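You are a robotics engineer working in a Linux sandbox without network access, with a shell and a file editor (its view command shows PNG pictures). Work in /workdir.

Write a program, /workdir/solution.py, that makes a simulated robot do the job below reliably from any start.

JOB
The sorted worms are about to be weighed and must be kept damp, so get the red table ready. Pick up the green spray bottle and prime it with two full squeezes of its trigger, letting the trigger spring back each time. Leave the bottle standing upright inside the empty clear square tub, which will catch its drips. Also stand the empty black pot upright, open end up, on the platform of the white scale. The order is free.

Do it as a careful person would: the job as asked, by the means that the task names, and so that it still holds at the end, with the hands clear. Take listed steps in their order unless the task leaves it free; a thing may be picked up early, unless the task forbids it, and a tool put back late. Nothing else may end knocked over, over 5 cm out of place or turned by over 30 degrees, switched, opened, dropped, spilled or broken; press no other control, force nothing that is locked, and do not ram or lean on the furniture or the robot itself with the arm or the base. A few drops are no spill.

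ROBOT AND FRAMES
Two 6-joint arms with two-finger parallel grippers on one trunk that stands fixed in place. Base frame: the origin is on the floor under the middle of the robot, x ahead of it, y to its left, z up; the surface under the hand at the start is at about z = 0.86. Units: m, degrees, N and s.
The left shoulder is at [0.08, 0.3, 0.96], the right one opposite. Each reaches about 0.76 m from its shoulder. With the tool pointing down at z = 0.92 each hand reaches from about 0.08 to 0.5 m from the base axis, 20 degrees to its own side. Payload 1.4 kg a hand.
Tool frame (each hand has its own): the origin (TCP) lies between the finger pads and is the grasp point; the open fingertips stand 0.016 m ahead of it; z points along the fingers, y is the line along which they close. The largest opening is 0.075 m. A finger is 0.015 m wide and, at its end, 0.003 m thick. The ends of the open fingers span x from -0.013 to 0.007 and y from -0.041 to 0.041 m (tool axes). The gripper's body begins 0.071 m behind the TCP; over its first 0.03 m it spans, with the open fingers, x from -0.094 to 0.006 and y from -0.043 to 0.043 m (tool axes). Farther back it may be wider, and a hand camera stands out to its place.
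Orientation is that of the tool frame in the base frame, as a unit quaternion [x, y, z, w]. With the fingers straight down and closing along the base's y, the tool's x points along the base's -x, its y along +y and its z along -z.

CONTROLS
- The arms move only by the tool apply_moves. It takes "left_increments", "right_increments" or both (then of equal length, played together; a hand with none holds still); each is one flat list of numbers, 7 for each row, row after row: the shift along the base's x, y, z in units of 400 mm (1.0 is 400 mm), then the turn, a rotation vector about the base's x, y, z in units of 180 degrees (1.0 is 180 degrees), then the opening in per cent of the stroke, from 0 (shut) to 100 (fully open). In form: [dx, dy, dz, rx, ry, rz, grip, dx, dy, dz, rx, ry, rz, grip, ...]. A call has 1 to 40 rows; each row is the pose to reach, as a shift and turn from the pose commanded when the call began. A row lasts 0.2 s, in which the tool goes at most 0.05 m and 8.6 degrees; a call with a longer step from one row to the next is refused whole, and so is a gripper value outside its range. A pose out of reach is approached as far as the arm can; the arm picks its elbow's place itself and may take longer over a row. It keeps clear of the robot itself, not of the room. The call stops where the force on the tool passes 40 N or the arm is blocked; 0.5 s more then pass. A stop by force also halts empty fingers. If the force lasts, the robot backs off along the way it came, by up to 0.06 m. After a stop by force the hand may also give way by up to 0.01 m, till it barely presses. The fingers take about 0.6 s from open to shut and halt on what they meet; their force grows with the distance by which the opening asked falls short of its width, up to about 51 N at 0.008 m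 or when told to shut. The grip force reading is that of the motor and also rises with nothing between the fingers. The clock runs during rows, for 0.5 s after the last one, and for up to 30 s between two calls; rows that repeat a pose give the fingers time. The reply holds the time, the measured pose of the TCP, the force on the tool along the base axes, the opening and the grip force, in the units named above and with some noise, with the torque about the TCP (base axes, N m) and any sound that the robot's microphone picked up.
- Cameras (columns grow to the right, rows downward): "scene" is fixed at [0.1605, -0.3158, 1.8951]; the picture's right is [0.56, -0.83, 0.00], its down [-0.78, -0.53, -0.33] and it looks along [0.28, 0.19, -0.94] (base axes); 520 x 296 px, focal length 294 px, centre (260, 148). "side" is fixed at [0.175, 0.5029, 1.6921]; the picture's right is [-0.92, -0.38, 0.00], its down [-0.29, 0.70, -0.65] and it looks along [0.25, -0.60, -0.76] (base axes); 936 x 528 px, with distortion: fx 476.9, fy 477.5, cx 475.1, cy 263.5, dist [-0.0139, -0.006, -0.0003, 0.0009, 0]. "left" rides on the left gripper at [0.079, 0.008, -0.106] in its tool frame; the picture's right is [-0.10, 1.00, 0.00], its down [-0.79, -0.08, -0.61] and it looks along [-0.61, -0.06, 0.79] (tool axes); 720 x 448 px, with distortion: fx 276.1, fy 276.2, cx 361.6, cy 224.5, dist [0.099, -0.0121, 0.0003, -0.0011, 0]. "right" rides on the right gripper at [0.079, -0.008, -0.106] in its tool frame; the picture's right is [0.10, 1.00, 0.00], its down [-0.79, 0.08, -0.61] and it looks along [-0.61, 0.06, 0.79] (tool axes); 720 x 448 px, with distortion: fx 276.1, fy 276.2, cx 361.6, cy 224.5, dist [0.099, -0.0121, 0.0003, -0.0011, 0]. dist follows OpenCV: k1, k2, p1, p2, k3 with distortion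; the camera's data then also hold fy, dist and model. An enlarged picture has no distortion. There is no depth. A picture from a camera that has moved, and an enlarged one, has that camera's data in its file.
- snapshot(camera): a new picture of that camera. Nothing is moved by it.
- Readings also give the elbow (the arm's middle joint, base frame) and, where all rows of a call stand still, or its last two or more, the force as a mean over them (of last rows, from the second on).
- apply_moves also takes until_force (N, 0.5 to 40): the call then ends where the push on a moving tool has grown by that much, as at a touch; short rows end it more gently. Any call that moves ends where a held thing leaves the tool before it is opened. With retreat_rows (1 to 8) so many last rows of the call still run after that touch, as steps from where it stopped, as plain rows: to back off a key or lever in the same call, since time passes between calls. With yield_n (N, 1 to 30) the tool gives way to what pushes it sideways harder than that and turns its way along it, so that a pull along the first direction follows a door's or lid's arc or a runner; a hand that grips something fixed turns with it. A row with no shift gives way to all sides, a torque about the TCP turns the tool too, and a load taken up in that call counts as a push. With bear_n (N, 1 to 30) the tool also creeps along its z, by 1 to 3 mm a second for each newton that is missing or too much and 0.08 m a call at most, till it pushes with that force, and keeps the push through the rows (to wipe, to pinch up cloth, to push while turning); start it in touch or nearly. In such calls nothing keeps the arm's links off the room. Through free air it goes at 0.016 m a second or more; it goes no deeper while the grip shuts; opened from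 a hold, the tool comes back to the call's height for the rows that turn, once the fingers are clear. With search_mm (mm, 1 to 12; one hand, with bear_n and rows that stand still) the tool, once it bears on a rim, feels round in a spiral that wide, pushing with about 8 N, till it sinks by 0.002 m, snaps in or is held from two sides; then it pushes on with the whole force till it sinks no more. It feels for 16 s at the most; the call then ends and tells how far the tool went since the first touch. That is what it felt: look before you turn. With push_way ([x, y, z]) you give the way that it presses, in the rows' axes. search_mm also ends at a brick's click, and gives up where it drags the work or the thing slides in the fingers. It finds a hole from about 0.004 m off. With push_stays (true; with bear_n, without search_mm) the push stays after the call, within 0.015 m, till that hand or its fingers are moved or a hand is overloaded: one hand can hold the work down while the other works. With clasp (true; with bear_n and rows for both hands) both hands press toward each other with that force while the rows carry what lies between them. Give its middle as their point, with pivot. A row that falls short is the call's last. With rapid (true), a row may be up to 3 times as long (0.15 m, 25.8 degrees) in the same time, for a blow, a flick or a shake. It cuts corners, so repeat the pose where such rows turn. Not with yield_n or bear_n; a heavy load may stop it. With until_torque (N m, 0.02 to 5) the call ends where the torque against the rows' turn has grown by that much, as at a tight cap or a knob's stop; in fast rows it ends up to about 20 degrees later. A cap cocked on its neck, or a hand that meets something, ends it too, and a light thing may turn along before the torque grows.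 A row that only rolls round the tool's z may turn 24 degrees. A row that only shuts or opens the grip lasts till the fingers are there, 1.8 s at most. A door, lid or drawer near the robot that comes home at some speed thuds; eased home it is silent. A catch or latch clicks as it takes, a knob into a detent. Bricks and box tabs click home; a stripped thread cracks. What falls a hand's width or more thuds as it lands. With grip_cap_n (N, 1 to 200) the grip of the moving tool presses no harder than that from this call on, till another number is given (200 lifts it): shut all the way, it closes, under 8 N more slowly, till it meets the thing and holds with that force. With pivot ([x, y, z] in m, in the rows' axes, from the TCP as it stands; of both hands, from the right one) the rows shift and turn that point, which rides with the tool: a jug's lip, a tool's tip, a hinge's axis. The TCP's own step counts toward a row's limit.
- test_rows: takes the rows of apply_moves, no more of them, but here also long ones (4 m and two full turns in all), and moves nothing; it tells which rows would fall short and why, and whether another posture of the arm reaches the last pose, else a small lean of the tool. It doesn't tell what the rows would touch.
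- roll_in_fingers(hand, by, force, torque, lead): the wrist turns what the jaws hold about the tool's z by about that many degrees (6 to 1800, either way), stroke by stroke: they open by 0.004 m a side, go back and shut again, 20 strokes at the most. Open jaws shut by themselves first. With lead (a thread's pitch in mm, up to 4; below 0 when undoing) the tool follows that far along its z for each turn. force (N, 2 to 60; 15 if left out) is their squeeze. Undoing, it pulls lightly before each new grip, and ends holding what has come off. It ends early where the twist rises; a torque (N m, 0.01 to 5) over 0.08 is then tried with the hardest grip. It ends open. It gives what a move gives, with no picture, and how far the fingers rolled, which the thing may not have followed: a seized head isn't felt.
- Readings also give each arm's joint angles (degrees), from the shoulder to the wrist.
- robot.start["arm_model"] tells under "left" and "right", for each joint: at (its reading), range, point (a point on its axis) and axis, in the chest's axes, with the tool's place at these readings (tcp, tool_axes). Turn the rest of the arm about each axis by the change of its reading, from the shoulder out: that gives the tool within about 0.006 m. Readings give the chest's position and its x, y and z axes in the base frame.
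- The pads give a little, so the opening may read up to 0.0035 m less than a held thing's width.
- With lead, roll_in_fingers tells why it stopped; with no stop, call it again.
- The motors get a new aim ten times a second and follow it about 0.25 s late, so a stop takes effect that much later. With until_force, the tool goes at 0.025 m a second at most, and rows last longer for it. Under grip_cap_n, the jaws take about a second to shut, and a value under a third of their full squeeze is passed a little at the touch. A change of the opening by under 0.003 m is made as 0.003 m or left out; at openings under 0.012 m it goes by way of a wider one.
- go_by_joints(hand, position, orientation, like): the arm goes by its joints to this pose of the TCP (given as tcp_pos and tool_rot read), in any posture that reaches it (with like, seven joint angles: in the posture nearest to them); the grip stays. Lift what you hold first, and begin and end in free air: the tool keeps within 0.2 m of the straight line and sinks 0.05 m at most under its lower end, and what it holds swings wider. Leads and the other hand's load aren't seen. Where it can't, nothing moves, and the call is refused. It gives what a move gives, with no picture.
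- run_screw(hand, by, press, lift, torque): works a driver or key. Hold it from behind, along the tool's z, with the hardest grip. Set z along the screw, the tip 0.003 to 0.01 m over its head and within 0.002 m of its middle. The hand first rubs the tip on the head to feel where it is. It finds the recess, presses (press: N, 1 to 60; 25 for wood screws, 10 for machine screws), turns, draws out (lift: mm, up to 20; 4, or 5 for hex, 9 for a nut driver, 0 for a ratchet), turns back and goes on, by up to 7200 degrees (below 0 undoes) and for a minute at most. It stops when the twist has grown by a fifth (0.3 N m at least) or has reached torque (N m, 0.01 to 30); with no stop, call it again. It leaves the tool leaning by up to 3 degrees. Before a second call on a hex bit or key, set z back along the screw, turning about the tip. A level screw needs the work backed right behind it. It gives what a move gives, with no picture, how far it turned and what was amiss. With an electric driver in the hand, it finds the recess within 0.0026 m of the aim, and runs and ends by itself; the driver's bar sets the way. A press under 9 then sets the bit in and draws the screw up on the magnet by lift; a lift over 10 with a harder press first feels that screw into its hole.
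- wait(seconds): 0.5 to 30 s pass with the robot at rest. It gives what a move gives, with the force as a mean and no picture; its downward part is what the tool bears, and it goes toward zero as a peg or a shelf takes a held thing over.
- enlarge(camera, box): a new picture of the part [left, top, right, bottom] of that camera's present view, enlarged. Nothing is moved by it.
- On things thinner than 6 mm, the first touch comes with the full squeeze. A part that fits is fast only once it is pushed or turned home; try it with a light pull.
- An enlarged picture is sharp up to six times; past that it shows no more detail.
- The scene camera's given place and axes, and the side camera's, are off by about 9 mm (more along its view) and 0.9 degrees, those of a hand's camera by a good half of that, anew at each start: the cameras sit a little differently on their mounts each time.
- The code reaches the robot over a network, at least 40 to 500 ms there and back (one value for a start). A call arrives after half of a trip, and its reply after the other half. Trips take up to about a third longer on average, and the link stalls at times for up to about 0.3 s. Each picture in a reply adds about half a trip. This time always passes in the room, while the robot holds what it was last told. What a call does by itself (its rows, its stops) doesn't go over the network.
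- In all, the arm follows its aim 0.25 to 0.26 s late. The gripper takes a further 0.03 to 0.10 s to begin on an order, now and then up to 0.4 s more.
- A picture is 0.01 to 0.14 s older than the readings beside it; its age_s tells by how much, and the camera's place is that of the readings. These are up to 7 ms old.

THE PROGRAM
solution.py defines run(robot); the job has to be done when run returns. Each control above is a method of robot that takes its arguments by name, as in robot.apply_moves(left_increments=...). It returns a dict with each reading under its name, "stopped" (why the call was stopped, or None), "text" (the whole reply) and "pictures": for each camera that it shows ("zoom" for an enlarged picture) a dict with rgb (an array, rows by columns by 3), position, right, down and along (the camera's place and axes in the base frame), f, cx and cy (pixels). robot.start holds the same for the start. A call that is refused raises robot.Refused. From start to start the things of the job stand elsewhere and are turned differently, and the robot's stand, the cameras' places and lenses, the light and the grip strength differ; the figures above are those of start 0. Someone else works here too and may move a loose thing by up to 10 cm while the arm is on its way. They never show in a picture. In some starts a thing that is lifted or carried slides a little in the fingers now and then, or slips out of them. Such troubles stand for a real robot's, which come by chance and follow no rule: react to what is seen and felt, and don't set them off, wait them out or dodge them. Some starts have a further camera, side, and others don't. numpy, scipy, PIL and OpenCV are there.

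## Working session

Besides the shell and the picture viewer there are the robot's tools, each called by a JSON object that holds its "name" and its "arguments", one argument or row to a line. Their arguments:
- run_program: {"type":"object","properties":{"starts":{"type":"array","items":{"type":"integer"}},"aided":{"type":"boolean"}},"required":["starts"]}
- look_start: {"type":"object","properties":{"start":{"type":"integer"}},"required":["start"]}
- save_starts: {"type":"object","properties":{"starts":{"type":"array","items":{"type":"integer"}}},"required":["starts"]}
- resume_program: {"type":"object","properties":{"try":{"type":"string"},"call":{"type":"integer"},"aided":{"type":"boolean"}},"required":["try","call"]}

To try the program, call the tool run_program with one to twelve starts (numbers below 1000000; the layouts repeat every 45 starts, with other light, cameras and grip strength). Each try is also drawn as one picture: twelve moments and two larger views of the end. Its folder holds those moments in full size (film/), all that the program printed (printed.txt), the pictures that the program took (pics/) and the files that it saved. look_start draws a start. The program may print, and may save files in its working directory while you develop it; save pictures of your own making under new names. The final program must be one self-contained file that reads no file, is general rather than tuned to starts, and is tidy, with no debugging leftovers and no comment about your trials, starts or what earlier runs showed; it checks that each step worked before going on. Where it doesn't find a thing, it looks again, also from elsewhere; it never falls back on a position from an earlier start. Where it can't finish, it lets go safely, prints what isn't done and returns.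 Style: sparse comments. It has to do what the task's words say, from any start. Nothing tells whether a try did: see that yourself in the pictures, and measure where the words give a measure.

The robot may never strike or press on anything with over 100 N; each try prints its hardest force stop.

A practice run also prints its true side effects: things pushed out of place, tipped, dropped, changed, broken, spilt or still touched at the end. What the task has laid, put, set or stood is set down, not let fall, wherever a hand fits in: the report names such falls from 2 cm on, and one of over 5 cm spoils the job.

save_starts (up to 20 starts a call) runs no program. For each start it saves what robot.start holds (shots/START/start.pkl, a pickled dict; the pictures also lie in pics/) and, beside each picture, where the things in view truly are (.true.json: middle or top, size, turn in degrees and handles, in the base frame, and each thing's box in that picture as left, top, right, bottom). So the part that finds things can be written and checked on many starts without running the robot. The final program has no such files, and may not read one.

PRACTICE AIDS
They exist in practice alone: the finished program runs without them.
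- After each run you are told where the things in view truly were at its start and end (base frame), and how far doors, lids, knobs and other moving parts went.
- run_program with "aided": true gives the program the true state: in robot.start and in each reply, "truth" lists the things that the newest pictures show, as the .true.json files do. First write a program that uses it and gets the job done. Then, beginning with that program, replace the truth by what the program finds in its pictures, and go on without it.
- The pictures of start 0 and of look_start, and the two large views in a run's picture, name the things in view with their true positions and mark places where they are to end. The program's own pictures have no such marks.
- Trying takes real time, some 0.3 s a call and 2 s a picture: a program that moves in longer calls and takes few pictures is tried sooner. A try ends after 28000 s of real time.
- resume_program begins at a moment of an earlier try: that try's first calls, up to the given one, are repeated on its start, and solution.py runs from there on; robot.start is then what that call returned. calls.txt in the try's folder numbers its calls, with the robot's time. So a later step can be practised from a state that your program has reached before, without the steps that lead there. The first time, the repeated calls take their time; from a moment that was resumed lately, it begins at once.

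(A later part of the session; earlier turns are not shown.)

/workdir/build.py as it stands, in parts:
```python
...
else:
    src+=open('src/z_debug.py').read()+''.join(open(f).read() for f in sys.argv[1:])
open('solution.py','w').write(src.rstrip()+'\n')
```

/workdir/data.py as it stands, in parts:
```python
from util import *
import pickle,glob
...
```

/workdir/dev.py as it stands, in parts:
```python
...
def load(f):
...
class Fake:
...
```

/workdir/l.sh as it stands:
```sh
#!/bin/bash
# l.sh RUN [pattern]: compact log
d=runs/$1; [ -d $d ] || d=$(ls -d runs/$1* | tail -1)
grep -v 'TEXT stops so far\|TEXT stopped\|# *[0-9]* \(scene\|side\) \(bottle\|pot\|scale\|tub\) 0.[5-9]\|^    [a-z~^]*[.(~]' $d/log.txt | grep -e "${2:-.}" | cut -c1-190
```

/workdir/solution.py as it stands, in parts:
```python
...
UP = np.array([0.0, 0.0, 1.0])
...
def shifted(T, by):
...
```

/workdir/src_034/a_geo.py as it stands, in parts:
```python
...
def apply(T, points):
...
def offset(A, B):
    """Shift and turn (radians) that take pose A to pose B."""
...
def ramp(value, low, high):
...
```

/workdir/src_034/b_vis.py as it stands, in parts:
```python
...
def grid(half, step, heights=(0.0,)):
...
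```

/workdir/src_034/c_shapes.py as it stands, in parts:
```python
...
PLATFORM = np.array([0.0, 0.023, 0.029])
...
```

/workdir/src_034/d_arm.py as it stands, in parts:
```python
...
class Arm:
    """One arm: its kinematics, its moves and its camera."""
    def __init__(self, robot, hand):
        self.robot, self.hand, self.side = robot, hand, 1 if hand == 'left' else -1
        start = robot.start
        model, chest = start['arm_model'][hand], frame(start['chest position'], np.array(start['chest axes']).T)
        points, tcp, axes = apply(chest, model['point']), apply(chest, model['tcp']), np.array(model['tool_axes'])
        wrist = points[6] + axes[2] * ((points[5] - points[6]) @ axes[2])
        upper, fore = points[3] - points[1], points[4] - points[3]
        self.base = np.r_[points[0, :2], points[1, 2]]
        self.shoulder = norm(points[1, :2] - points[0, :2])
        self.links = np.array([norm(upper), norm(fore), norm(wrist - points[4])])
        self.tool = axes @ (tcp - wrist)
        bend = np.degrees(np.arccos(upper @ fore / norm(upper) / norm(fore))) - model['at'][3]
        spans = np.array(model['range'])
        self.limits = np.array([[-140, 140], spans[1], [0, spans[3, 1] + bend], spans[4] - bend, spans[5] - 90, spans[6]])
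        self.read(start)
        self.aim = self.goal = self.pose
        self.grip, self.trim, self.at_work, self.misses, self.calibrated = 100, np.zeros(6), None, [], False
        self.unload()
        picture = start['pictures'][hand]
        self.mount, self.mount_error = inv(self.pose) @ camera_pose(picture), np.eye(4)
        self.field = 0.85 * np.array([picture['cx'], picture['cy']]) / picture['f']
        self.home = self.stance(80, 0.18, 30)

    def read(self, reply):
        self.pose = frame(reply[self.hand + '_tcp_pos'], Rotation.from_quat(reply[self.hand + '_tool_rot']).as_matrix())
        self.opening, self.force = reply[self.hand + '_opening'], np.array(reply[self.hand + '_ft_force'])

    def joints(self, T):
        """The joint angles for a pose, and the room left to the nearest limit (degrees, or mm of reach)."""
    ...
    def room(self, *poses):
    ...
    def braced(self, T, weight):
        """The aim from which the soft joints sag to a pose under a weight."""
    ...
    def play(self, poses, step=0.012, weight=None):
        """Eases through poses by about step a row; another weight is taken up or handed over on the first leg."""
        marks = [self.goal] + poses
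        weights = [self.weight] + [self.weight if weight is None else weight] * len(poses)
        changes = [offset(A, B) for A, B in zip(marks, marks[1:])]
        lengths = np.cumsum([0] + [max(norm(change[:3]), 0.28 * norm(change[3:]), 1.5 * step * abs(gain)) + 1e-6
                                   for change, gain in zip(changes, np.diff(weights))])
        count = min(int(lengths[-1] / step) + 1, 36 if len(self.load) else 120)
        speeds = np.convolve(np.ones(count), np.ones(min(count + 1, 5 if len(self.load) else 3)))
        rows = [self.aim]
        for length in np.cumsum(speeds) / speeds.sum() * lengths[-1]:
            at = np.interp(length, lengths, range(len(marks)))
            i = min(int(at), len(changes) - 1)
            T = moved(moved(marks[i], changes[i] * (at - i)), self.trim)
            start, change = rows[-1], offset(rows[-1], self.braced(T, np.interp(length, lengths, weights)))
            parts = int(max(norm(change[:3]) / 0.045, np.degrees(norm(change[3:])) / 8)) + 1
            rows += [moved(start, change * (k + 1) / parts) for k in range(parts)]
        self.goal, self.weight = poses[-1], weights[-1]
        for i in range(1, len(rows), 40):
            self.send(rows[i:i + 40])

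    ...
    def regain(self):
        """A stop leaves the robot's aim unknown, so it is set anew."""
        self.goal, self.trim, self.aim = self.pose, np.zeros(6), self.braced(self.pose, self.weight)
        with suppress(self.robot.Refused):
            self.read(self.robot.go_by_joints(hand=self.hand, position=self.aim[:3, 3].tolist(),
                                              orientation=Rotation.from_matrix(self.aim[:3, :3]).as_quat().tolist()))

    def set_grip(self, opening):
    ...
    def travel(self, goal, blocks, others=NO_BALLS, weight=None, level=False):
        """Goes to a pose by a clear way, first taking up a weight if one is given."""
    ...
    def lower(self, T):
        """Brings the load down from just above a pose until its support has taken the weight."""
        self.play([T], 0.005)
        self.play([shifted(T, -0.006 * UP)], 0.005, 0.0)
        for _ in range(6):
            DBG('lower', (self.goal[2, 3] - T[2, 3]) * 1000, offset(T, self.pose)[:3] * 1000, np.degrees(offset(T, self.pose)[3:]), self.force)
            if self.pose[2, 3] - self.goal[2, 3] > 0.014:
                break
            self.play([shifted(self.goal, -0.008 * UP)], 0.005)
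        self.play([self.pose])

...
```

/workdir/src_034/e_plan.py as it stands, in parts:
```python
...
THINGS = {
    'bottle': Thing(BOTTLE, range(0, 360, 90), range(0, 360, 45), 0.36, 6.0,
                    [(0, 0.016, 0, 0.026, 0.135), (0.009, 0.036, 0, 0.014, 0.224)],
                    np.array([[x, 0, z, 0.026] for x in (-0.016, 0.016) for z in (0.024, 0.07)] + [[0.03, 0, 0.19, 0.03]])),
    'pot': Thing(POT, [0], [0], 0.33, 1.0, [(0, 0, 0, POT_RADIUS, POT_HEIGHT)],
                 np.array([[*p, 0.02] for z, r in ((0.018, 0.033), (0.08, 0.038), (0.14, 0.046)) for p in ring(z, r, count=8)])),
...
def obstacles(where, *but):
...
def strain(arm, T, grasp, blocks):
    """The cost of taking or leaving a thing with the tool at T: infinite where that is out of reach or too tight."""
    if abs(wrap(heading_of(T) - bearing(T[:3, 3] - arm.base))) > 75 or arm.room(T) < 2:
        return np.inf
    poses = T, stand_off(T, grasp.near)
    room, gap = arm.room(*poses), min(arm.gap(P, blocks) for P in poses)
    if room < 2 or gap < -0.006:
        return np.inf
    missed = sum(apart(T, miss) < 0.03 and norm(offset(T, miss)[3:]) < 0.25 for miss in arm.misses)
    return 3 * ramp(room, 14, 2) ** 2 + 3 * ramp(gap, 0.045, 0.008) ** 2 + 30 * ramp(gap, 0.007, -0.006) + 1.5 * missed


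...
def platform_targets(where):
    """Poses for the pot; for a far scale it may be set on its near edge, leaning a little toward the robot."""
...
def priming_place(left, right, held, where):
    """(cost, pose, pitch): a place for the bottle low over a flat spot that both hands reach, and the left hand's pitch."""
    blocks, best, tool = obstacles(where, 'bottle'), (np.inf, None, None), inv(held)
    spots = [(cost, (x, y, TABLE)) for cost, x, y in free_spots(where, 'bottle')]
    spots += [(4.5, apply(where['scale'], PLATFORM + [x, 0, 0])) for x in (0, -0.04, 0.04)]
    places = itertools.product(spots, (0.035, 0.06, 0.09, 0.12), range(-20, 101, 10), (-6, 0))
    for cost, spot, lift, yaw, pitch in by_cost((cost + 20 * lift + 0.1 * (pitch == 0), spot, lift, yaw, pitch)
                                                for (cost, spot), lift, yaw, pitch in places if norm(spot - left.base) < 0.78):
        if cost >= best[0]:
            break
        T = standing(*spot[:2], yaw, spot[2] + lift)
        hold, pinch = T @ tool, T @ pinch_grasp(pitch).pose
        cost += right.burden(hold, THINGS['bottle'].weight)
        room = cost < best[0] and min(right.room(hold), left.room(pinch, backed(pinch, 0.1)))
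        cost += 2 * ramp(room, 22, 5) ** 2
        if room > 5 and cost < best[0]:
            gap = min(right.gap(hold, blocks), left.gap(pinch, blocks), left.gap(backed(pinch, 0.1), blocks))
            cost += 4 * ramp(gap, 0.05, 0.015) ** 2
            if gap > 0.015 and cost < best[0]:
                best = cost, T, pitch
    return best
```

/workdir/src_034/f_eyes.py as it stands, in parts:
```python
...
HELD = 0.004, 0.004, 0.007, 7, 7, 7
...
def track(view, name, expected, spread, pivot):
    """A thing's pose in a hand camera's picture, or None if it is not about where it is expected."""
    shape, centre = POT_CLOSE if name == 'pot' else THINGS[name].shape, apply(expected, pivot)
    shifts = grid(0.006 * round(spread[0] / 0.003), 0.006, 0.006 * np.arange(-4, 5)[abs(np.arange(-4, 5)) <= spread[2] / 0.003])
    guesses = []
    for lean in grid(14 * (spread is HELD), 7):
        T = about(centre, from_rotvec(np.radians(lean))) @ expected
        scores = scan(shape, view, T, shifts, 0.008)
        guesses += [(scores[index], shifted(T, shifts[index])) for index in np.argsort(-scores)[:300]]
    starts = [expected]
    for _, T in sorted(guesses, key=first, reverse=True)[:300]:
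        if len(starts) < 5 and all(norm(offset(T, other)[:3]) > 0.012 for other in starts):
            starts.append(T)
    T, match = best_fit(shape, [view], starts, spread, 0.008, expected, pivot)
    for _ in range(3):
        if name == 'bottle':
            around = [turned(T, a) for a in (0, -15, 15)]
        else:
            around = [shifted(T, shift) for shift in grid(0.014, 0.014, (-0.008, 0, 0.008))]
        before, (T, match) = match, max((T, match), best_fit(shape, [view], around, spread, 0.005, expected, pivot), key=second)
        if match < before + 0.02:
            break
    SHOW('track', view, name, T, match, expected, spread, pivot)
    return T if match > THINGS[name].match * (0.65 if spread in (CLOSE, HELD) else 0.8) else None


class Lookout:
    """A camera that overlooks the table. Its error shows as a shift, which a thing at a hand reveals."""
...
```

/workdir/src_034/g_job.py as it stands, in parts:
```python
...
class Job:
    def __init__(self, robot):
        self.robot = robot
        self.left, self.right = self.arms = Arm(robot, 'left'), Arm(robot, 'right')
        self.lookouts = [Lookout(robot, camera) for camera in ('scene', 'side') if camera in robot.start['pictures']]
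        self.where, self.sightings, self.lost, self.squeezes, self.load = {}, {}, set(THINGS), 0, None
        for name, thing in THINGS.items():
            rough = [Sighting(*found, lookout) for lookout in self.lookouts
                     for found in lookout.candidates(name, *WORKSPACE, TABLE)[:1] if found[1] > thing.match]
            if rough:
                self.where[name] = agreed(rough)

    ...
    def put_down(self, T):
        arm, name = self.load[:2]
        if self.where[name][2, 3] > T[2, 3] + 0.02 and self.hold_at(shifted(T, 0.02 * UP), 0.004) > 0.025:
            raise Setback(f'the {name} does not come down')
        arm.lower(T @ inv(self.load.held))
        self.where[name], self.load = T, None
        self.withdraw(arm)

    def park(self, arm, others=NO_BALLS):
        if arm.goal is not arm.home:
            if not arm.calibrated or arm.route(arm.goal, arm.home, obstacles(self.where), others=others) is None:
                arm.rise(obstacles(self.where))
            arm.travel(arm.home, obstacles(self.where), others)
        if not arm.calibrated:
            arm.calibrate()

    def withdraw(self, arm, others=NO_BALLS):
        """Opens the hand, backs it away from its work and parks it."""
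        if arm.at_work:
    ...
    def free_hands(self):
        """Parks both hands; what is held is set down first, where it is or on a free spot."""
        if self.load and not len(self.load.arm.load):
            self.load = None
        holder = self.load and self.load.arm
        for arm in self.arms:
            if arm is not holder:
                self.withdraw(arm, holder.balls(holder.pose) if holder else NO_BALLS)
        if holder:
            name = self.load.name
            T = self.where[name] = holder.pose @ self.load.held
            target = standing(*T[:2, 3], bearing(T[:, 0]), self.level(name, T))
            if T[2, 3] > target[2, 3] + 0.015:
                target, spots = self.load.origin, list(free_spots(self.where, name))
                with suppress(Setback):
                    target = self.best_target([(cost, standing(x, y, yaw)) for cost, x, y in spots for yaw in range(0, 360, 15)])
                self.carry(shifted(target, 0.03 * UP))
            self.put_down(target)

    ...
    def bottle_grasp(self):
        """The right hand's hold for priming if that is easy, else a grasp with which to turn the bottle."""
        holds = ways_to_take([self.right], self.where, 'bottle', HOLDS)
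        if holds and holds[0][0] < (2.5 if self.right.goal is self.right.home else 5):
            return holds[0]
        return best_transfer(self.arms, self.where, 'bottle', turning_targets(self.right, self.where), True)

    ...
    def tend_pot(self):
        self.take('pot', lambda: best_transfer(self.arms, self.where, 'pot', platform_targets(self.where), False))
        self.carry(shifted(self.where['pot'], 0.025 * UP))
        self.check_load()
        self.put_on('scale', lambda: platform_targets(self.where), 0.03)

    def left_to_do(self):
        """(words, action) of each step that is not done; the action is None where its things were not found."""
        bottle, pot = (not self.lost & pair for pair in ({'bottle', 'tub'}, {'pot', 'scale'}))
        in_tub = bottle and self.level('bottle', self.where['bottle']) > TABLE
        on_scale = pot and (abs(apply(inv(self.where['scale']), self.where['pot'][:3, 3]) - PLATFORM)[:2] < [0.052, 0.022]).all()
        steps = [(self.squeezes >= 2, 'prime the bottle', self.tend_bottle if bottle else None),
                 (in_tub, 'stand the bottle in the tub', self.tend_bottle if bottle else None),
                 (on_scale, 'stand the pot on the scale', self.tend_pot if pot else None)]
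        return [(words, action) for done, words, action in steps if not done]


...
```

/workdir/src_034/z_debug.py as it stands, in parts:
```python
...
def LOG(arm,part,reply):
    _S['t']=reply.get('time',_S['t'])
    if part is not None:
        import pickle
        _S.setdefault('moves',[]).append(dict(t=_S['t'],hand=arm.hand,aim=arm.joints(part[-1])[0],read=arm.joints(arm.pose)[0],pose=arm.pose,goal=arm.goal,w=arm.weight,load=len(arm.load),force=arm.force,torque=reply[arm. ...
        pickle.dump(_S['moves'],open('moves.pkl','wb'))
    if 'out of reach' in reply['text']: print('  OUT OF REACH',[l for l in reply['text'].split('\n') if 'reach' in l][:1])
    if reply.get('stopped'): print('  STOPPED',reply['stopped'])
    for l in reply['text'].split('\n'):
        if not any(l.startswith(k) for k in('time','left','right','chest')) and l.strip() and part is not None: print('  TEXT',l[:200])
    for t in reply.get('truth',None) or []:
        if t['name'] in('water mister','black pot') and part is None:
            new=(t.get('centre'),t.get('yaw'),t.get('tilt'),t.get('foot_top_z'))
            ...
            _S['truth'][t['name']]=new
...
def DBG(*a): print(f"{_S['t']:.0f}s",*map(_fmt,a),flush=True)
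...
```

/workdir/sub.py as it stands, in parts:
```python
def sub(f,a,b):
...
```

```bash
cd /workdir && cat > e35.py <<'EOF'
from sub import sub
A,P,E,J='src/d_arm.py','src/e_plan.py','src/f_eyes.py','src/g_job.py'
sub(A,"""        self.opening, self.force = reply[self.hand + '_opening'], np.array(reply[self.hand + '_ft_force'])
""","""        self.opening, self.angles = reply[self.hand + '_opening'], list(reply[self.hand + '_joint angles'])
""")
sub(A,"""        \"\"\"A stop leaves the robot's aim unknown, so it is set anew.\"\"\"
        self.goal, self.trim, self.aim = self.pose, np.zeros(6), self.braced(self.pose, self.weight)
        with suppress(self.robot.Refused):
            self.read(self.robot.go_by_joints(hand=self.hand, position=self.aim[:3, 3].tolist(),
                                              orientation=Rotation.from_matrix(self.aim[:3, :3]).as_quat().tolist()))
""","""        \"\"\"A stop leaves the robot's aims for both arms unknown, so they are set anew.\"\"\"
        self.goal, self.trim, self.aim = self.pose, np.zeros(6), self.braced(self.pose, self.weight)
        self.partner.resume()
        self.resume()

    def resume(self):
        with suppress(self.robot.Refused):
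            self.read(self.robot.go_by_joints(hand=self.hand, position=self.aim[:3, 3].tolist(), like=self.angles,
                                              orientation=Rotation.from_matrix(self.aim[:3, :3]).as_quat().tolist()))
            DBG('resume', self.hand, offset(self.aim, self.pose)[:3] * 1000)
""")
sub(A,"""        self.grip, self.trim, self.at_work, self.misses, self.calibrated = 100, np.zeros(6), None, [], False
""","""        self.grip, self.trim, self.misses, self.calibrated = 100, np.zeros(6), [], False
        self.partner = self.at_work = None
""")
sub(A,"""            start, change = rows[-1], offset(rows[-1], self.braced(T, np.interp(length, lengths, weights)))
            parts = int(max(norm(change[:3]) / 0.045, np.degrees(norm(change[3:])) / 8)) + 1
""","""            start, end = rows[-1], self.braced(T, np.interp(length, lengths, weights))
            change, bend = offset(start, end), 0 if len(self.load) else abs(self.joints(end)[0] - self.joints(start)[0])[:4].max()
            parts = int(max(norm(change[:3]) / 0.045, np.degrees(norm(change[3:])) / 8, bend / (250 * step))) + 1
""")
sub(A,", np.degrees(offset(T, self.pose)[3:]), self.force)",", np.degrees(offset(T, self.pose)[3:]))")
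sub('src/z_debug.py',"force=arm.force,","force=np.array(reply[arm.hand+'_ft_force']),")
sub(J,"""        self.lookouts = [""","""        self.left.partner, self.right.partner = self.right, self.left
        self.lookouts = [""")
sub(J,"""            arm.travel(arm.home, obstacles(self.where), others)
        if not arm.calibrated:
""","""            arm.travel(arm.home, obstacles(self.where), others)
            DBG('parked', arm.hand, offset(arm.aim, arm.pose)[:3] * 1000)
            if norm(offset(arm.aim, arm.pose)[:3]) > 0.02:
                arm.resume()
        if not arm.calibrated:
""")
sub(P,"ramp(room, 14, 2) ** 2","ramp(room, 20, 2) ** 2")
sub(J,"(2.5 if self.right.goal is self.right.home else 5)","(2.5 if self.right.goal is self.right.home else 3.5)")
sub(P,"""        cost += 2 * ramp(room, 22, 5) ** 2
""","""        cost += 2 * ramp(room, 22, 5) ** 2 + 3 * ramp(left.room(pinch), 50, 12) ** 2
""")
sub(E,"""    shifts = grid(0.006 * round(spread[0] / 0.003), 0.006, 0.006 * np.arange(-4, 5)[abs(np.arange(-4, 5)) <= spread[2] / 0.003])
""","""    shifts = grid(0.006 * round(spread[0] / 0.003), 0.006, 0.006 * (np.arange(-2, 3) if spread is HELD else np.arange(-5, 6)))
""")
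EOF
python3 e35.py; cat sub.py; grep -n "room\[2\]" -B3 -A3 src/d_arm.py; ./l.sh 034_start46 | sed -n '/^109s take/,/^184s/p' | cut -c1-150
```

```text
def sub(f,a,b):
    f='/workdir/src/'+f if '/' not in f else f
    s=open(f).read(); assert s.count(a)==1,(f,a,s.count(a)); open(f,'w').write(s.replace(a,b))
91-        q = np.r_[swing, np.degrees([lift, elbow, lean - lift - elbow, yaw]), 0]
92-        q[5] = bearing((spin('z', swing) @ spin('y', np.degrees(lean)) @ spin('x', -q[4])).T @ T[:3, 0])
93-        room = np.minimum(q - self.limits[:, 0], self.limits[:, 1] - q)
94:        room[2] = min((upper + fore - stretch) * 1000, self.limits[2, 1] - q[2])
95-        return q, room.min()
96-
97-    def skeleton(self, q):
109s take bottle right z0.205 a0 p15
   #21 track bottle 0.53 (0.751,-0.198,0.877 y30 t6) d[ 4.7 -1.7  1.3]
   #22 track bottle 0.45 (0.751,-0.194,0.874 y31 t6) d[-0.4  3.8 -2.8]
120s grasp error [-0.2  2.2 -3. ] [0.6 0.3 0.3]
   #23 track bottle 0.47 (0.751,-0.193,0.874 y30 t6) d[0.6 1.2 0.3]
122s grasp error [ 0.   0.4 -0.3] [ 0.   0.2 -0.4]
124s shut 0.0239
   #24 track bottle 0.49 (0.751,-0.195,0.874 y31 t6) d[-1.5 -2.1  0.5]
124s load 0.0239 [-0.8 -0.9  0.6] [-0.3  0.3  0.7]
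   #25 scene align bottle 0.51 (0.727,-0.202,0.861 y28 t1) d[ 0.9 -3.   1.1]
124s align scene bottle 0.506 [1.  7.1 0. ]
124s observe {bottle:(0.728,-0.195,0.860 y31 t1) pot:(0.479,0.344,0.860 y-3 t0) scale:(0.733,0.097,0.860 y104 t0) tub:(0.527,-0.434,0.860 y10 t0)} {sc
    truth water [0.68, -0.145, 0.974] -122.0 2 [0.859, 1.088]
   #28 track bottle 0.48 (0.695,-0.146,0.873 y59 t8) d[-2.2 -3.1 -1.4]
132s load 0.0239 [-0.8 -0.2 -1. ] [-0.6  0.6 -0.3]
    truth water [0.673, -0.143, 1.021] -122.0 3 [0.907, 1.136]
   #29 track bottle 0.48 (0.688,-0.146,0.921 y59 t8) d[-1.3 -1.9 -0.3]
136s load 0.0239 [ 0.5 -0.  -0.1] [-0.6  0.4 -0.1]
    truth water [0.669, -0.139, 1.003] -121.0 4 [0.888, 1.119]
   #30 track bottle 0.55 (0.684,-0.139,0.854 y61 t5) d[ 22.7  12.4 -35.6]
   #31 track bottle 0.52 (0.673,-0.135,0.861 y60 t8) d[-10.8   3.1   7.5]
    truth water [0.675, -0.141, 1.012] -121.0 4 [0.896, 1.128]
   #32 track bottle 0.07 (0.679,-0.132,0.859 y60 t8) d[ 5.8  3.7 -2.3]
Setback: the left camera does not see the bottle where it was
157s let go [ 1.   0.8 -1.3]
  STOPPED stopped in row 10 (left hand): the arm was blocked; the commanded pose is now the measured one
Setback: stopped in row 10 (left hand): the arm was blocked; the commanded pose is now the measured one
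177s lower -6 [ 6.4 -1.3 -5.8] [ 0.1  0.4 -0.6] [-0.3  0.3  5.7]
179s lower -14 [ 6.7 -0.6 -6.3] [ 0.4 -0.1 -0.3] [0.7 0.1 8.6]
181s lower -22 [ 6.5  0.7 -7. ] [ 0.9 -0.9  0.3] [-4.  -0.2  8.3]
184s let go [  3.3  -1.  -25.7]
```

```bash
cd /workdir && cat > e36.py <<'EOF'
from sub import sub
A,P,E,J='src/d_arm.py','src/e_plan.py','src/f_eyes.py','src/g_job.py'
sub(P,"3 * ramp(left.room(pinch), 50, 12) ** 2","3 * ramp(left.joints(pinch)[0][2], 50, 25) ** 2")
sub(J,"""        self.where, self.sightings, self.lost, self.squeezes, self.load = {}, {}, set(THINGS), 0, None
""","""        self.where, self.sightings, self.lost, self.slipped = {}, {}, set(THINGS), set()
        self.squeezes, self.load = 0, None
""")
sub(J,"""        self.where[name], self.load = T, None
""","""        self.where[name], self.load = T, None
        self.slipped.discard(name)
""")
sub(J,"""        if self.load and not len(self.load.arm.load):
            self.load = None
""","""        if self.load and not len(self.load.arm.load):
            self.slipped.add(self.load.name)
            self.load = None
""")
sub(J,"""                 (in_tub, 'stand""","""                 (in_tub and 'bottle' not in self.slipped, 'stand""")
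sub(J,"""                 (on_scale, 'stand""","""                 (on_scale and 'pot' not in self.slipped, 'stand""")
sub(J,"shifted(self.where['pot'], 0.025 * UP)","shifted(self.where['pot'], 0.035 * UP)")
sub(J,"platform_targets(self.where), 0.03)","platform_targets(self.where), 0.038)")
EOF
python3 e36.py && python3 build.py && python3 -c "import ast;ast.parse(open('solution.py').read())" && grep -n "class Fake" -A22 dev.py
```

```text
35:class Fake:
36-    def __init__(s,n): s.start=shot(n)
37-def layout(n):
38-    tr=[]
39-    for c in('scene','side','left','right'): tr+=json.load(open(f'/workdir/shots/{n}/pics/000_{c}.true.json'))['things']
40-    return truth_poses(tr)
41-def SHOW(*a): pass
```

{"name": "run_program", "arguments": {
  "starts": [46,91,55,51,15,21,33,79],
  "aided": true
}}

```text
start 46: the program ran to its end; ended at 333 s after 218 calls; force stops 0; side effects: none; picture: runs/035_start46/film.png
truly, at the start (base frame, m): water mister middle [0.824, -0.174, 0.972], turned -100.0 degrees; water mister trigger middle [0.83, -0.143, 1.04], turned to -0.0 degrees (shut 0.0, open 20.0); weigh tub top [0.535, -0.436, 0.864], turned 11.0 degrees; black pot middle [0.481, 0.341, 0.936], turned -45.0 degrees; scale platform top [0.713, 0.089, 0.889], turned 105.0 degrees; clear weighing tub middle [0.535, -0.436, 0.899], turned 11.0 degrees
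truly, at the end (base frame, m): water mister middle [0.536, -0.424, 0.976], turned -150.0 degrees; water mister trigger middle [0.563, -0.409, 1.044], turned to -0.0 degrees (shut 0.0, open 20.0); weigh tub top [0.535, -0.436, 0.864], turned 11.0 degrees; black pot middle [0.715, 0.083, 0.966], turned -106.0 degrees; scale platform top [0.713, 0.089, 0.889], turned 105.0 degrees
truly, parts that move: water mister trigger turns from 0 (shut) to 20 (open) degrees: -0 at the start, -0 to 20 on the way, -0 at the end; scale power key slides from 0 (shut) to 2 (open) mm: -0 at the start, -0 to -0 on the way, -0 at the end; tare key slides from 0 (shut) to 2 (open) mm: -0 at the start, -0 to -0 on the way, -0 at the end; small lamp turns from -30 (shut) to 30 (open) degrees: 0 at the start, 0 to 0 on the way, 0 at the end; small lamp knob turns from 0 (shut) to 90 (open) degrees: 90 at the start, 90 to 90 on the way, 90 at the end
The job is done.

start 91: the program ran to its end; ended at 284 s after 209 calls; force stops 0; side effects: none; picture: runs/035_start91/film.png
truly, at the start (base frame, m): water mister middle [0.824, -0.174, 0.972], turned -100.0 degrees; water mister trigger middle [0.83, -0.143, 1.04], turned to -0.0 degrees (shut 0.0, open 20.0); weigh tub top [0.535, -0.436, 0.864], turned 11.0 degrees; black pot middle [0.481, 0.341, 0.936], turned -45.0 degrees; scale platform top [0.713, 0.089, 0.889], turned 105.0 degrees; clear weighing tub middle [0.535, -0.436, 0.899], turned 11.0 degrees
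truly, at the end (base frame, m): water mister middle [0.541, -0.423, 0.976], turned -150.0 degrees; water mister trigger middle [0.568, -0.408, 1.044], turned to -0.0 degrees (shut 0.0, open 20.0); black pot middle [0.709, 0.081, 0.966], turned -99.0 degrees; scale platform top [0.713, 0.089, 0.889], turned 105.0 degrees
truly, parts that move: water mister trigger turns from 0 (shut) to 20 (open) degrees: -0 at the start, -0 to 20 on the way, -0 at the end; scale power key slides from 0 (shut) to 2 (open) mm: -0 at the start, -0 to -0 on the way, -0 at the end; tare key slides from 0 (shut) to 2 (open) mm: -0 at the start, -0 to -0 on the way, -0 at the end; small lamp turns from -30 (shut) to 30 (open) degrees: 0 at the start, 0 to 0 on the way, 0 at the end
The job is done.

start 55: the program ran to its end; ended at 215 s after 163 calls; force stops 0; side effects: none; picture: runs/035_start55/film.png
truly, at the start (base frame, m): water mister middle [0.641, -0.054, 0.972], turned -101.0 degrees; water mister trigger middle [0.647, -0.024, 1.04], turned to -0.0 degrees (shut 0.0, open 20.0); weigh tub top [0.497, -0.251, 0.864], turned -66.0 degrees; black pot middle [0.491, 0.338, 0.936], turned 159.0 degrees; scale platform top [0.466, 0.079, 0.889], turned -126.0 degrees; scale power key middle [0.438, 0.198, 0.882], slid to -0.0 (shut 0.0, open 0.002); clear weighing tub middle [0.497, -0.251, 0.899], turned -66.0 degrees; tare key middle [0.344, 0.067, 0.882], slid to -0.0 (shut 0.0, open 0.002); scale middle [0.447, 0.093, 0.875], turned -126.0 degrees
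truly, at the end (base frame, m): water mister middle [0.509, -0.23, 0.976], turned -128.0 degrees; water mister trigger middle [0.528, -0.206, 1.044], turned to -0.0 degrees (shut 0.0, open 20.0); black pot middle [0.485, 0.074, 0.966], turned 130.0 degrees
truly, parts that move: water mister trigger turns from 0 (shut) to 20 (open) degrees: -0 at the start, -0 to 20 on the way, -0 at the end; scale power key slides from 0 (shut) to 2 (open) mm: -0 at the start, -0 to -0 on the way, -0 at the end; tare key slides from 0 (shut) to 2 (open) mm: -0 at the start, -0 to -0 on the way, -0 at the end; small lamp turns from -30 (shut) to 30 (open) degrees: 0 at the start, 0 to 0 on the way, 0 at the end
The job is done.

start 51: the program ran to its end; ended at 327 s after 211 calls; force stops 0; side effects: none; picture: runs/035_start51/film.png
truly, at the start (base frame, m): water mister middle [0.653, -0.07, 0.972], turned -39.0 degrees; water mister trigger middle [0.63, -0.05, 1.04], turned to -0.0 degrees (shut 0.0, open 20.0); weigh tub top [0.512, -0.291, 0.864], turned 109.0 degrees; black pot middle [0.443, 0.186, 0.936], turned 96.0 degrees; scale platform top [0.778, 0.149, 0.889], turned -99.0 degrees; clear weighing tub middle [0.512, -0.291, 0.899], turned 109.0 degrees; scale power key middle [0.699, 0.243, 0.882], slid to -0.0 (shut 0.0, open 0.002); tare key middle [0.674, 0.083, 0.882], slid to -0.0 (shut 0.0, open 0.002)
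truly, at the end (base frame, m): water mister middle [0.516, -0.292, 0.976], turned -138.0 degrees; water mister trigger middle [0.539, -0.271, 1.044], turned to -0.0 degrees (shut 0.0, open 20.0); weigh tub top [0.512, -0.291, 0.864], turned 109.0 degrees; black pot middle [0.785, 0.139, 0.966], turned 48.0 degrees
truly, parts that move: water mister trigger turns from 0 (shut) to 20 (open) degrees: -0 at the start, -0 to 20 on the way, -0 at the end; scale power key slides from 0 (shut) to 2 (open) mm: -0 at the start, -0 to -0 on the way, -0 at the end; tare key slides from 0 (shut) to 2 (open) mm: -0 at the start, -0 to -0 on the way, -0 at the end; small lamp turns from -30 (shut) to 30 (open) degrees: 0 at the start, 0 to 0 on the way, 0 at the end
The job is done.

start 15: the program ran to its end; ended at 344 s after 247 calls; force stops 0; side effects: none; picture: runs/035_start15/film.png
truly, at the start (base frame, m): water mister middle [0.696, -0.17, 0.972], turned -67.0 degrees; water mister trigger middle [0.684, -0.142, 1.04], turned to -0.0 degrees (shut 0.0, open 20.0); weigh tub top [0.534, -0.274, 0.864], turned -92.0 degrees; black pot middle [0.484, 0.312, 0.936], turned 21.0 degrees; scale platform top [0.571, 0.023, 0.889], turned 0.0 degrees; clear weighing tub middle [0.534, -0.274, 0.899], turned -92.0 degrees; scale power key middle [0.49, -0.069, 0.882], slid to -0.0 (shut 0.0, open 0.002); scale middle [0.571, 0.0, 0.875], turned 0.0 degrees; tare key middle [0.652, -0.069, 0.882], slid to -0.0 (shut 0.0, open 0.002)
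truly, at the end (base frame, m): water mister middle [0.541, -0.275, 0.976], turned -140.0 degrees; water mister trigger middle [0.564, -0.255, 1.044], turned to -0.0 degrees (shut 0.0, open 20.0); weigh tub top [0.534, -0.274, 0.864], turned -92.0 degrees; black pot middle [0.576, 0.024, 0.966], turned -8.0 degrees
truly, parts that move: water mister trigger turns from 0 (shut) to 20 (open) degrees: -0 at the start, -0 to 20 on the way, -0 at the end; scale power key slides from 0 (shut) to 2 (open) mm: -0 at the start, -0 to -0 on the way, -0 at the end; tare key slides from 0 (shut) to 2 (open) mm: -0 at the start, -0 to -0 on the way, -0 at the end; small lamp turns from -30 (shut) to 30 (open) degrees: 0 at the start, 0 to 0 on the way, 0 at the end; small lamp knob turns from 0 (shut) to 90 (open) degrees: 90 at the start, 90 to 90 on the way, 90 at the end
The job is done.

start 21: the program ran to its end; ended at 232 s after 154 calls; force stops 0; side effects: none; picture: runs/035_start21/film.png
truly, at the start (base frame, m): water mister middle [0.707, -0.218, 0.972], turned 166.0 degrees; water mister trigger middle [0.737, -0.226, 1.04], turned to -0.0 degrees (shut 0.0, open 20.0); weigh tub top [0.417, -0.291, 0.864], turned 114.0 degrees; black pot middle [0.487, 0.231, 0.936], turned -143.0 degrees; scale platform top [0.677, -0.027, 0.889], turned -11.0 degrees; clear weighing tub middle [0.417, -0.291, 0.899], turned 114.0 degrees
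truly, at the end (base frame, m): water mister middle [0.428, -0.29, 0.976], turned -141.0 degrees; water mister trigger middle [0.452, -0.271, 1.044], turned to -0.0 degrees (shut 0.0, open 20.0); weigh tub top [0.417, -0.291, 0.864], turned 114.0 degrees; black pot middle [0.659, -0.029, 0.966], turned -144.0 degrees
truly, parts that move: water mister trigger turns from 0 (shut) to 20 (open) degrees: -0 at the start, -0 to 20 on the way, -0 at the end; scale power key slides from 0 (shut) to 2 (open) mm: -0 at the start, -0 to -0 on the way, -0 at the end; tare key slides from 0 (shut) to 2 (open) mm: -0 at the start, -0 to -0 on the way, -0 at the end; small lamp turns from -30 (shut) to 30 (open) degrees: 0 at the start, 0 to 0 on the way, 0 at the end
The job is done.

start 33: the program ran to its end; ended at 303 s after 244 calls; force stops 0; side effects: none; picture: runs/035_start33/film.png
truly, at the start (base frame, m): water mister middle [0.713, -0.105, 0.972], turned -88.0 degrees; water mister trigger middle [0.712, -0.074, 1.04], turned to -0.0 degrees (shut 0.0, open 20.0); weigh tub top [0.581, -0.291, 0.864], turned 97.0 degrees; black pot middle [0.487, 0.367, 0.936], turned 109.0 degrees; scale platform top [0.682, 0.053, 0.889], turned 179.0 degrees; clear weighing tub middle [0.581, -0.291, 0.899], turned 97.0 degrees; tare key middle [0.602, 0.146, 0.882], slid to -0.0 (shut 0.0, open 0.002); scale middle [0.682, 0.076, 0.875], turned 179.0 degrees
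truly, at the end (base frame, m): water mister middle [0.585, -0.284, 0.976], turned -129.0 degrees; water mister trigger middle [0.605, -0.26, 1.044], turned to -0.0 degrees (shut 0.0, open 20.0); weigh tub top [0.581, -0.291, 0.864], turned 96.0 degrees; black pot middle [0.68, 0.049, 0.966], turned 48.0 degrees
truly, parts that move: water mister trigger turns from 0 (shut) to 20 (open) degrees: -0 at the start, -0 to 20 on the way, -0 at the end; tare key slides from 0 (shut) to 2 (open) mm: -0 at the start, -0 to -0 on the way, -0 at the end; scale power key slides from 0 (shut) to 2 (open) mm: -0 at the start, -0 to -0 on the way, -0 at the end; small lamp turns from -30 (shut) to 30 (open) degrees: 0 at the start, 0 to 0 on the way, 0 at the end
The job is done.

start 79: the program ran to its end; ended at 295 s after 191 calls; force stops 0; side effects: none; picture: runs/035_start79/film.png
truly, at the start (base frame, m): water mister middle [0.828, -0.16, 0.972], turned -157.0 degrees; water mister trigger middle [0.856, -0.148, 1.04], turned to -0.0 degrees (shut 0.0, open 20.0); weigh tub top [0.569, -0.282, 0.864], turned 174.0 degrees; black pot middle [0.437, 0.264, 0.936], turned 100.0 degrees; scale platform top [0.763, 0.108, 0.889], turned 27.0 degrees; clear weighing tub middle [0.569, -0.282, 0.899], turned 174.0 degrees
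truly, at the end (base frame, m): water mister middle [0.585, -0.278, 0.976], turned -129.0 degrees; water mister trigger middle [0.605, -0.255, 1.044], turned to -0.0 degrees (shut 0.0, open 20.0); weigh tub top [0.569, -0.282, 0.864], turned 174.0 degrees; black pot middle [0.77, 0.101, 0.966], turned 83.0 degrees
truly, parts that move: water mister trigger turns from 0 (shut) to 20 (open) degrees: -0 at the start, -0 to 20 on the way, -0 at the end; scale power key slides from 0 (shut) to 2 (open) mm: -0 at the start, -0 to -0 on the way, -0 at the end; tare key slides from 0 (shut) to 2 (open) mm: -0 at the start, -0 to -0 on the way, -0 at the end; small lamp turns from -30 (shut) to 30 (open) degrees: 0 at the start, 0 to 0 on the way, 0 at the end
The job is done.
```

```bash
cd /workdir && rm -rf src_035 && cp -r src src_035 && for r in runs/035_*; do echo "== $r"; ./l.sh $(basename $r) 'Setback\|take\|STOP\|resume\|OUT OF' | cut -c1-140; done; cat runs/035_*/log.txt | grep parked | awk '{$1="";print}' | sed 's/[][]/ /g' | awk '{d=sqrt($3*$3+$4*$4+$5*$5); print d}' | sort -n | tail -5
```

```text
== runs/035_start15
54s take bottle right z0.143 a-130 p-0
125s take bottle right z0.143 a-70 p-0
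184s take bottle right z0.205 a0 p15
284s take pot left z0.146 a0 p32
== runs/035_start21
41s take bottle right z0.205 a0 p15
161s take pot right z0.144 a0 p22
== runs/035_start33
44s take bottle right z0.143 a-90 p-0
102s take bottle right z0.205 a0 p15
202s take pot left z0.144 a0 p22
  STOPPED stopped in row 6 (left hand): the held thing left the tool; the commanded pose is now the measured one
220s resume right [-0.7 -0.5  0.1]
220s resume left [-0.  -0.1  0. ]
Setback: stopped in row 6 (left hand): the held thing left the tool; the commanded pose is now the measured one
238s take pot left z0.144 a0 p22
== runs/035_start46
51s take bottle right z0.142 a-70 p-9
129s take bottle right z0.205 a0 p15
258s take pot left z0.144 a0 p22
== runs/035_start51
52s take bottle left z0.205 a-180 p5
124s take bottle right z0.205 a0 p15
250s take pot left z0.146 a0 p16
== runs/035_start55
44s take bottle right z0.205 a0 p6
  OUT OF REACH ["left hand out of reach, approached as far as the arm can: row 1 (row 1: the arm can't take that pose from this posture; sho
162s take pot left z0.148 a0 p45
== runs/035_start79
50s take bottle right z0.205 a0 p-5
116s take bottle right z0.205 a0 p15
232s take pot left z0.146 a45 p16
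== runs/035_start91
45s take bottle right z0.142 a-70 p-9
115s take bottle right z0.205 a0 p15
228s take pot left z0.144 a0 p22
5.70789
5.73847
5.80086
6.86877
7.33826
```

View /workdir/runs/035_start46/film.png

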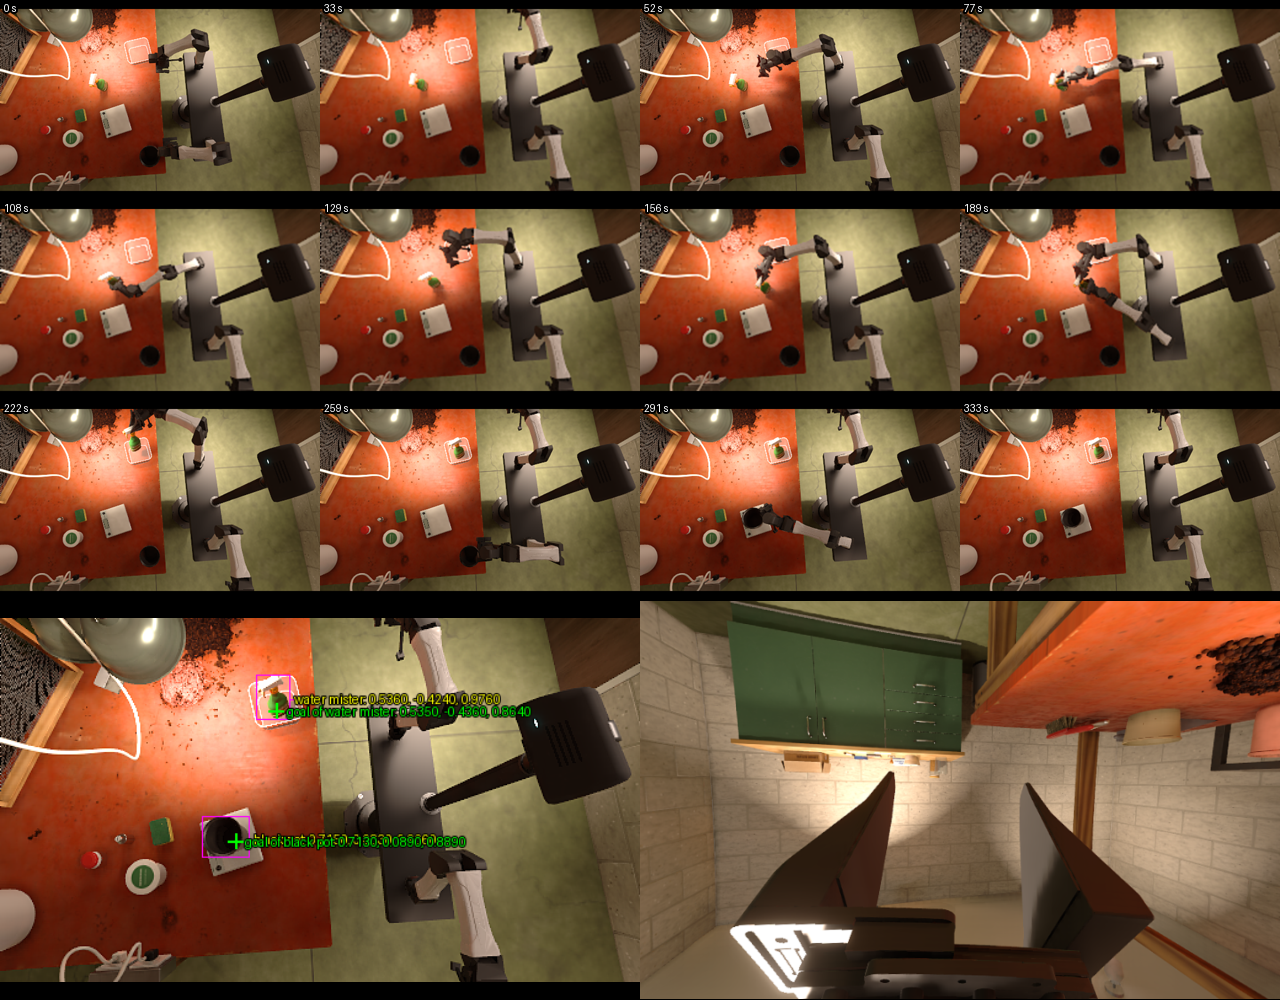

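```bash
cd /workdir && grep -n -B6 -A8 'OUT OF' runs/035_start55/log.txt | cut -c1-420 | grep -v "scene\|side"; grep -l 'OUT OF' runs/03[2-5]*/log.txt
```

```text
56-   #28 track bottle 0.47 (0.632,-0.068,0.899 y71 t1) d[ 1.  -3.1  1.2]
57-103s grasp error [-0.3 -3.7  2.4] [ 0.4 -0.6 -0.7]
58-   #29 track bottle 0.48 (0.631,-0.069,0.898 y71 t1) d[-1.1 -0.9 -0.2]
59-105s grasp error [-1.5 -2.6 -0.5] [ 0.2  0.  -0.3]
60-  TEXT heard: click
61-107s squeezed 0.0482 True
62:  OUT OF REACH ["left hand out of reach, approached as far as the arm can: row 1 (row 1: the arm can't take that pose from this posture; short by 0.0 m and 3.0 degrees)"]
63-110s let go [1.  1.1 0.3]
64-120s parked left [-0.2 -1.5 -5.6]
65-    truth water [0.639, -0.056, 1.011] -111.0 5 [0.895, 1.127]
66-   #30 track bottle 0.55 (0.656,-0.063,0.912 y69 t7) d[ 2.2  8.7 -1.4]
67-120s load 0.0238 [-1.8 -0.1 -1.3] [ 2.9 -0.7  0.2]
runs/034_start55/log.txt
runs/035_start55/log.txt
```

```bash
cd /workdir && python3 - <<'EOF'
import pickle,numpy as np
np.set_printoptions(precision=1,suppress=True,linewidth=200)
M=pickle.load(open('runs/035_start55/moves.pkl','rb'))
for m in M:
    if 85<m['t']<122 and m['hand']=='left': print(f"{m['t']:.1f}",m['n'],m['aim'],m['read'],m['opening'])
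import dev
a=dev.Arm(dev.Fake(0),'left'); print(a.limits)
EOF
grep -n " 10[5-9]\.[0-9] s\| 11[0-9]\.[0-9] s" runs/035_start55/calls.txt
```

```text
90.3 28 [-37.9  20.   97.4 -28.2  17.4   0.6] [-38.1  19.3  98.3 -29.   17.4   0.4] 0.0749
93.4 10 [-37.   31.7  78.6 -19.   18.7  -1.2] [-37.1  31.1  79.2 -19.7  18.6  -0.6] 0.0749
94.4 2 [-36.8  32.3  78.2 -18.8  18.8  -1.5] [-37.   31.6  78.7 -19.2  18.7  -0.9] 0.0749
97.0 8 [-35.5  41.6  62.7 -12.5  18.3  -1.2] [-35.8  40.5  64.1 -13.7  18.5  -0.9] 0.0749
98.0 2 [-35.5  42.   62.1 -12.   18.2  -1.2] [-35.7  41.1  63.  -12.8  18.4  -0.8] 0.0749
99.9 3 [-35.5  42.   62.1 -12.   18.2  -1.2] [-36.   41.2  62.9 -12.8  18.   -1.5] 0.0479
101.3 3 [-35.5  42.   62.1 -12.   18.2  -1.2] [-35.4  41.2  62.7 -12.3  18.3  -1.2] 0.0749
102.3 2 [-35.3  42.   62.  -12.1  17.1  -1.2] [-35.2  41.2  62.8 -12.4  17.2  -1.2] 0.0749
103.3 2 [-35.5  41.7  62.4 -12.4  17.2  -1. ] [-35.4  41.2  62.8 -12.4  17.1  -1.2] 0.0749
104.8 2 [-35.6  42.2  61.4 -12.   16.6  -0.6] [-35.5  41.3  62.2 -12.4  17.   -0.8] 0.0749
107.1 3 [-35.6  42.2  61.4 -12.   16.6  -0.6] [-35.6  41.5  62.2 -12.7  16.8  -3.3] 0.0482
108.5 3 [-35.6  42.2  61.4 -12.   16.6  -0.6] [-35.4  41.4  62.2 -12.5  17.5  -3.9] 0.0749
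109.8 3 [-35.6  42.2  61.4 -12.   16.6  -0.6] [-35.4  41.4  62.2 -12.5  17.5  -3.9] 0.0749
113.6 16 [-38.8  25.   89.1 -22.5  19.8  -0.7] [-38.4  25.8  89.2 -23.1  19.5  -3.7] 0.0749
120.3 29 [ 80.  -26.3  92.6  53.7   0.   -0. ] [ 80.4 -26.9  94.1  53.   -0.1  -2.7] 0.0749
[[-140.      140.    ]
 [ -88.      118.    ]
 [   0.      161.2343]
 [ -74.2343  101.7657]
 [ -88.       88.    ]
 [-118.      118.    ]]
74:74 107.1 s apply_moves
75:75 108.5 s apply_moves
76:76 109.8 s apply_moves
77:77 113.6 s apply_moves
```

```bash
cd /workdir && python3 - <<'EOF'
from sub import sub
sub('e_plan.py',"""    spots += [(4.5, apply(where['scale'], PLATFORM + [x, 0, 0])) for x in (0, -0.04, 0.04)]
""","""    if 'scale' in where:
        spots += [(4.5, apply(where['scale'], PLATFORM + [x, 0, 0])) for x in (0, -0.04, 0.04)]
""")
EOF
cat > x_blind.py <<'EOF'

_cand=Lookout.candidates
def _blind(self,name,*a):
    which=list(THINGS)[int(self.robot.start['pictures']['scene']['rgb'].sum())%4]
    if self.camera in('scene','side') and name==which:
        print('BLIND',name); return []
    return _cand(self,name,*a)
Lookout.candidates=_blind
EOF
python3 build.py x_blind.py
```

```text
(no output)
```

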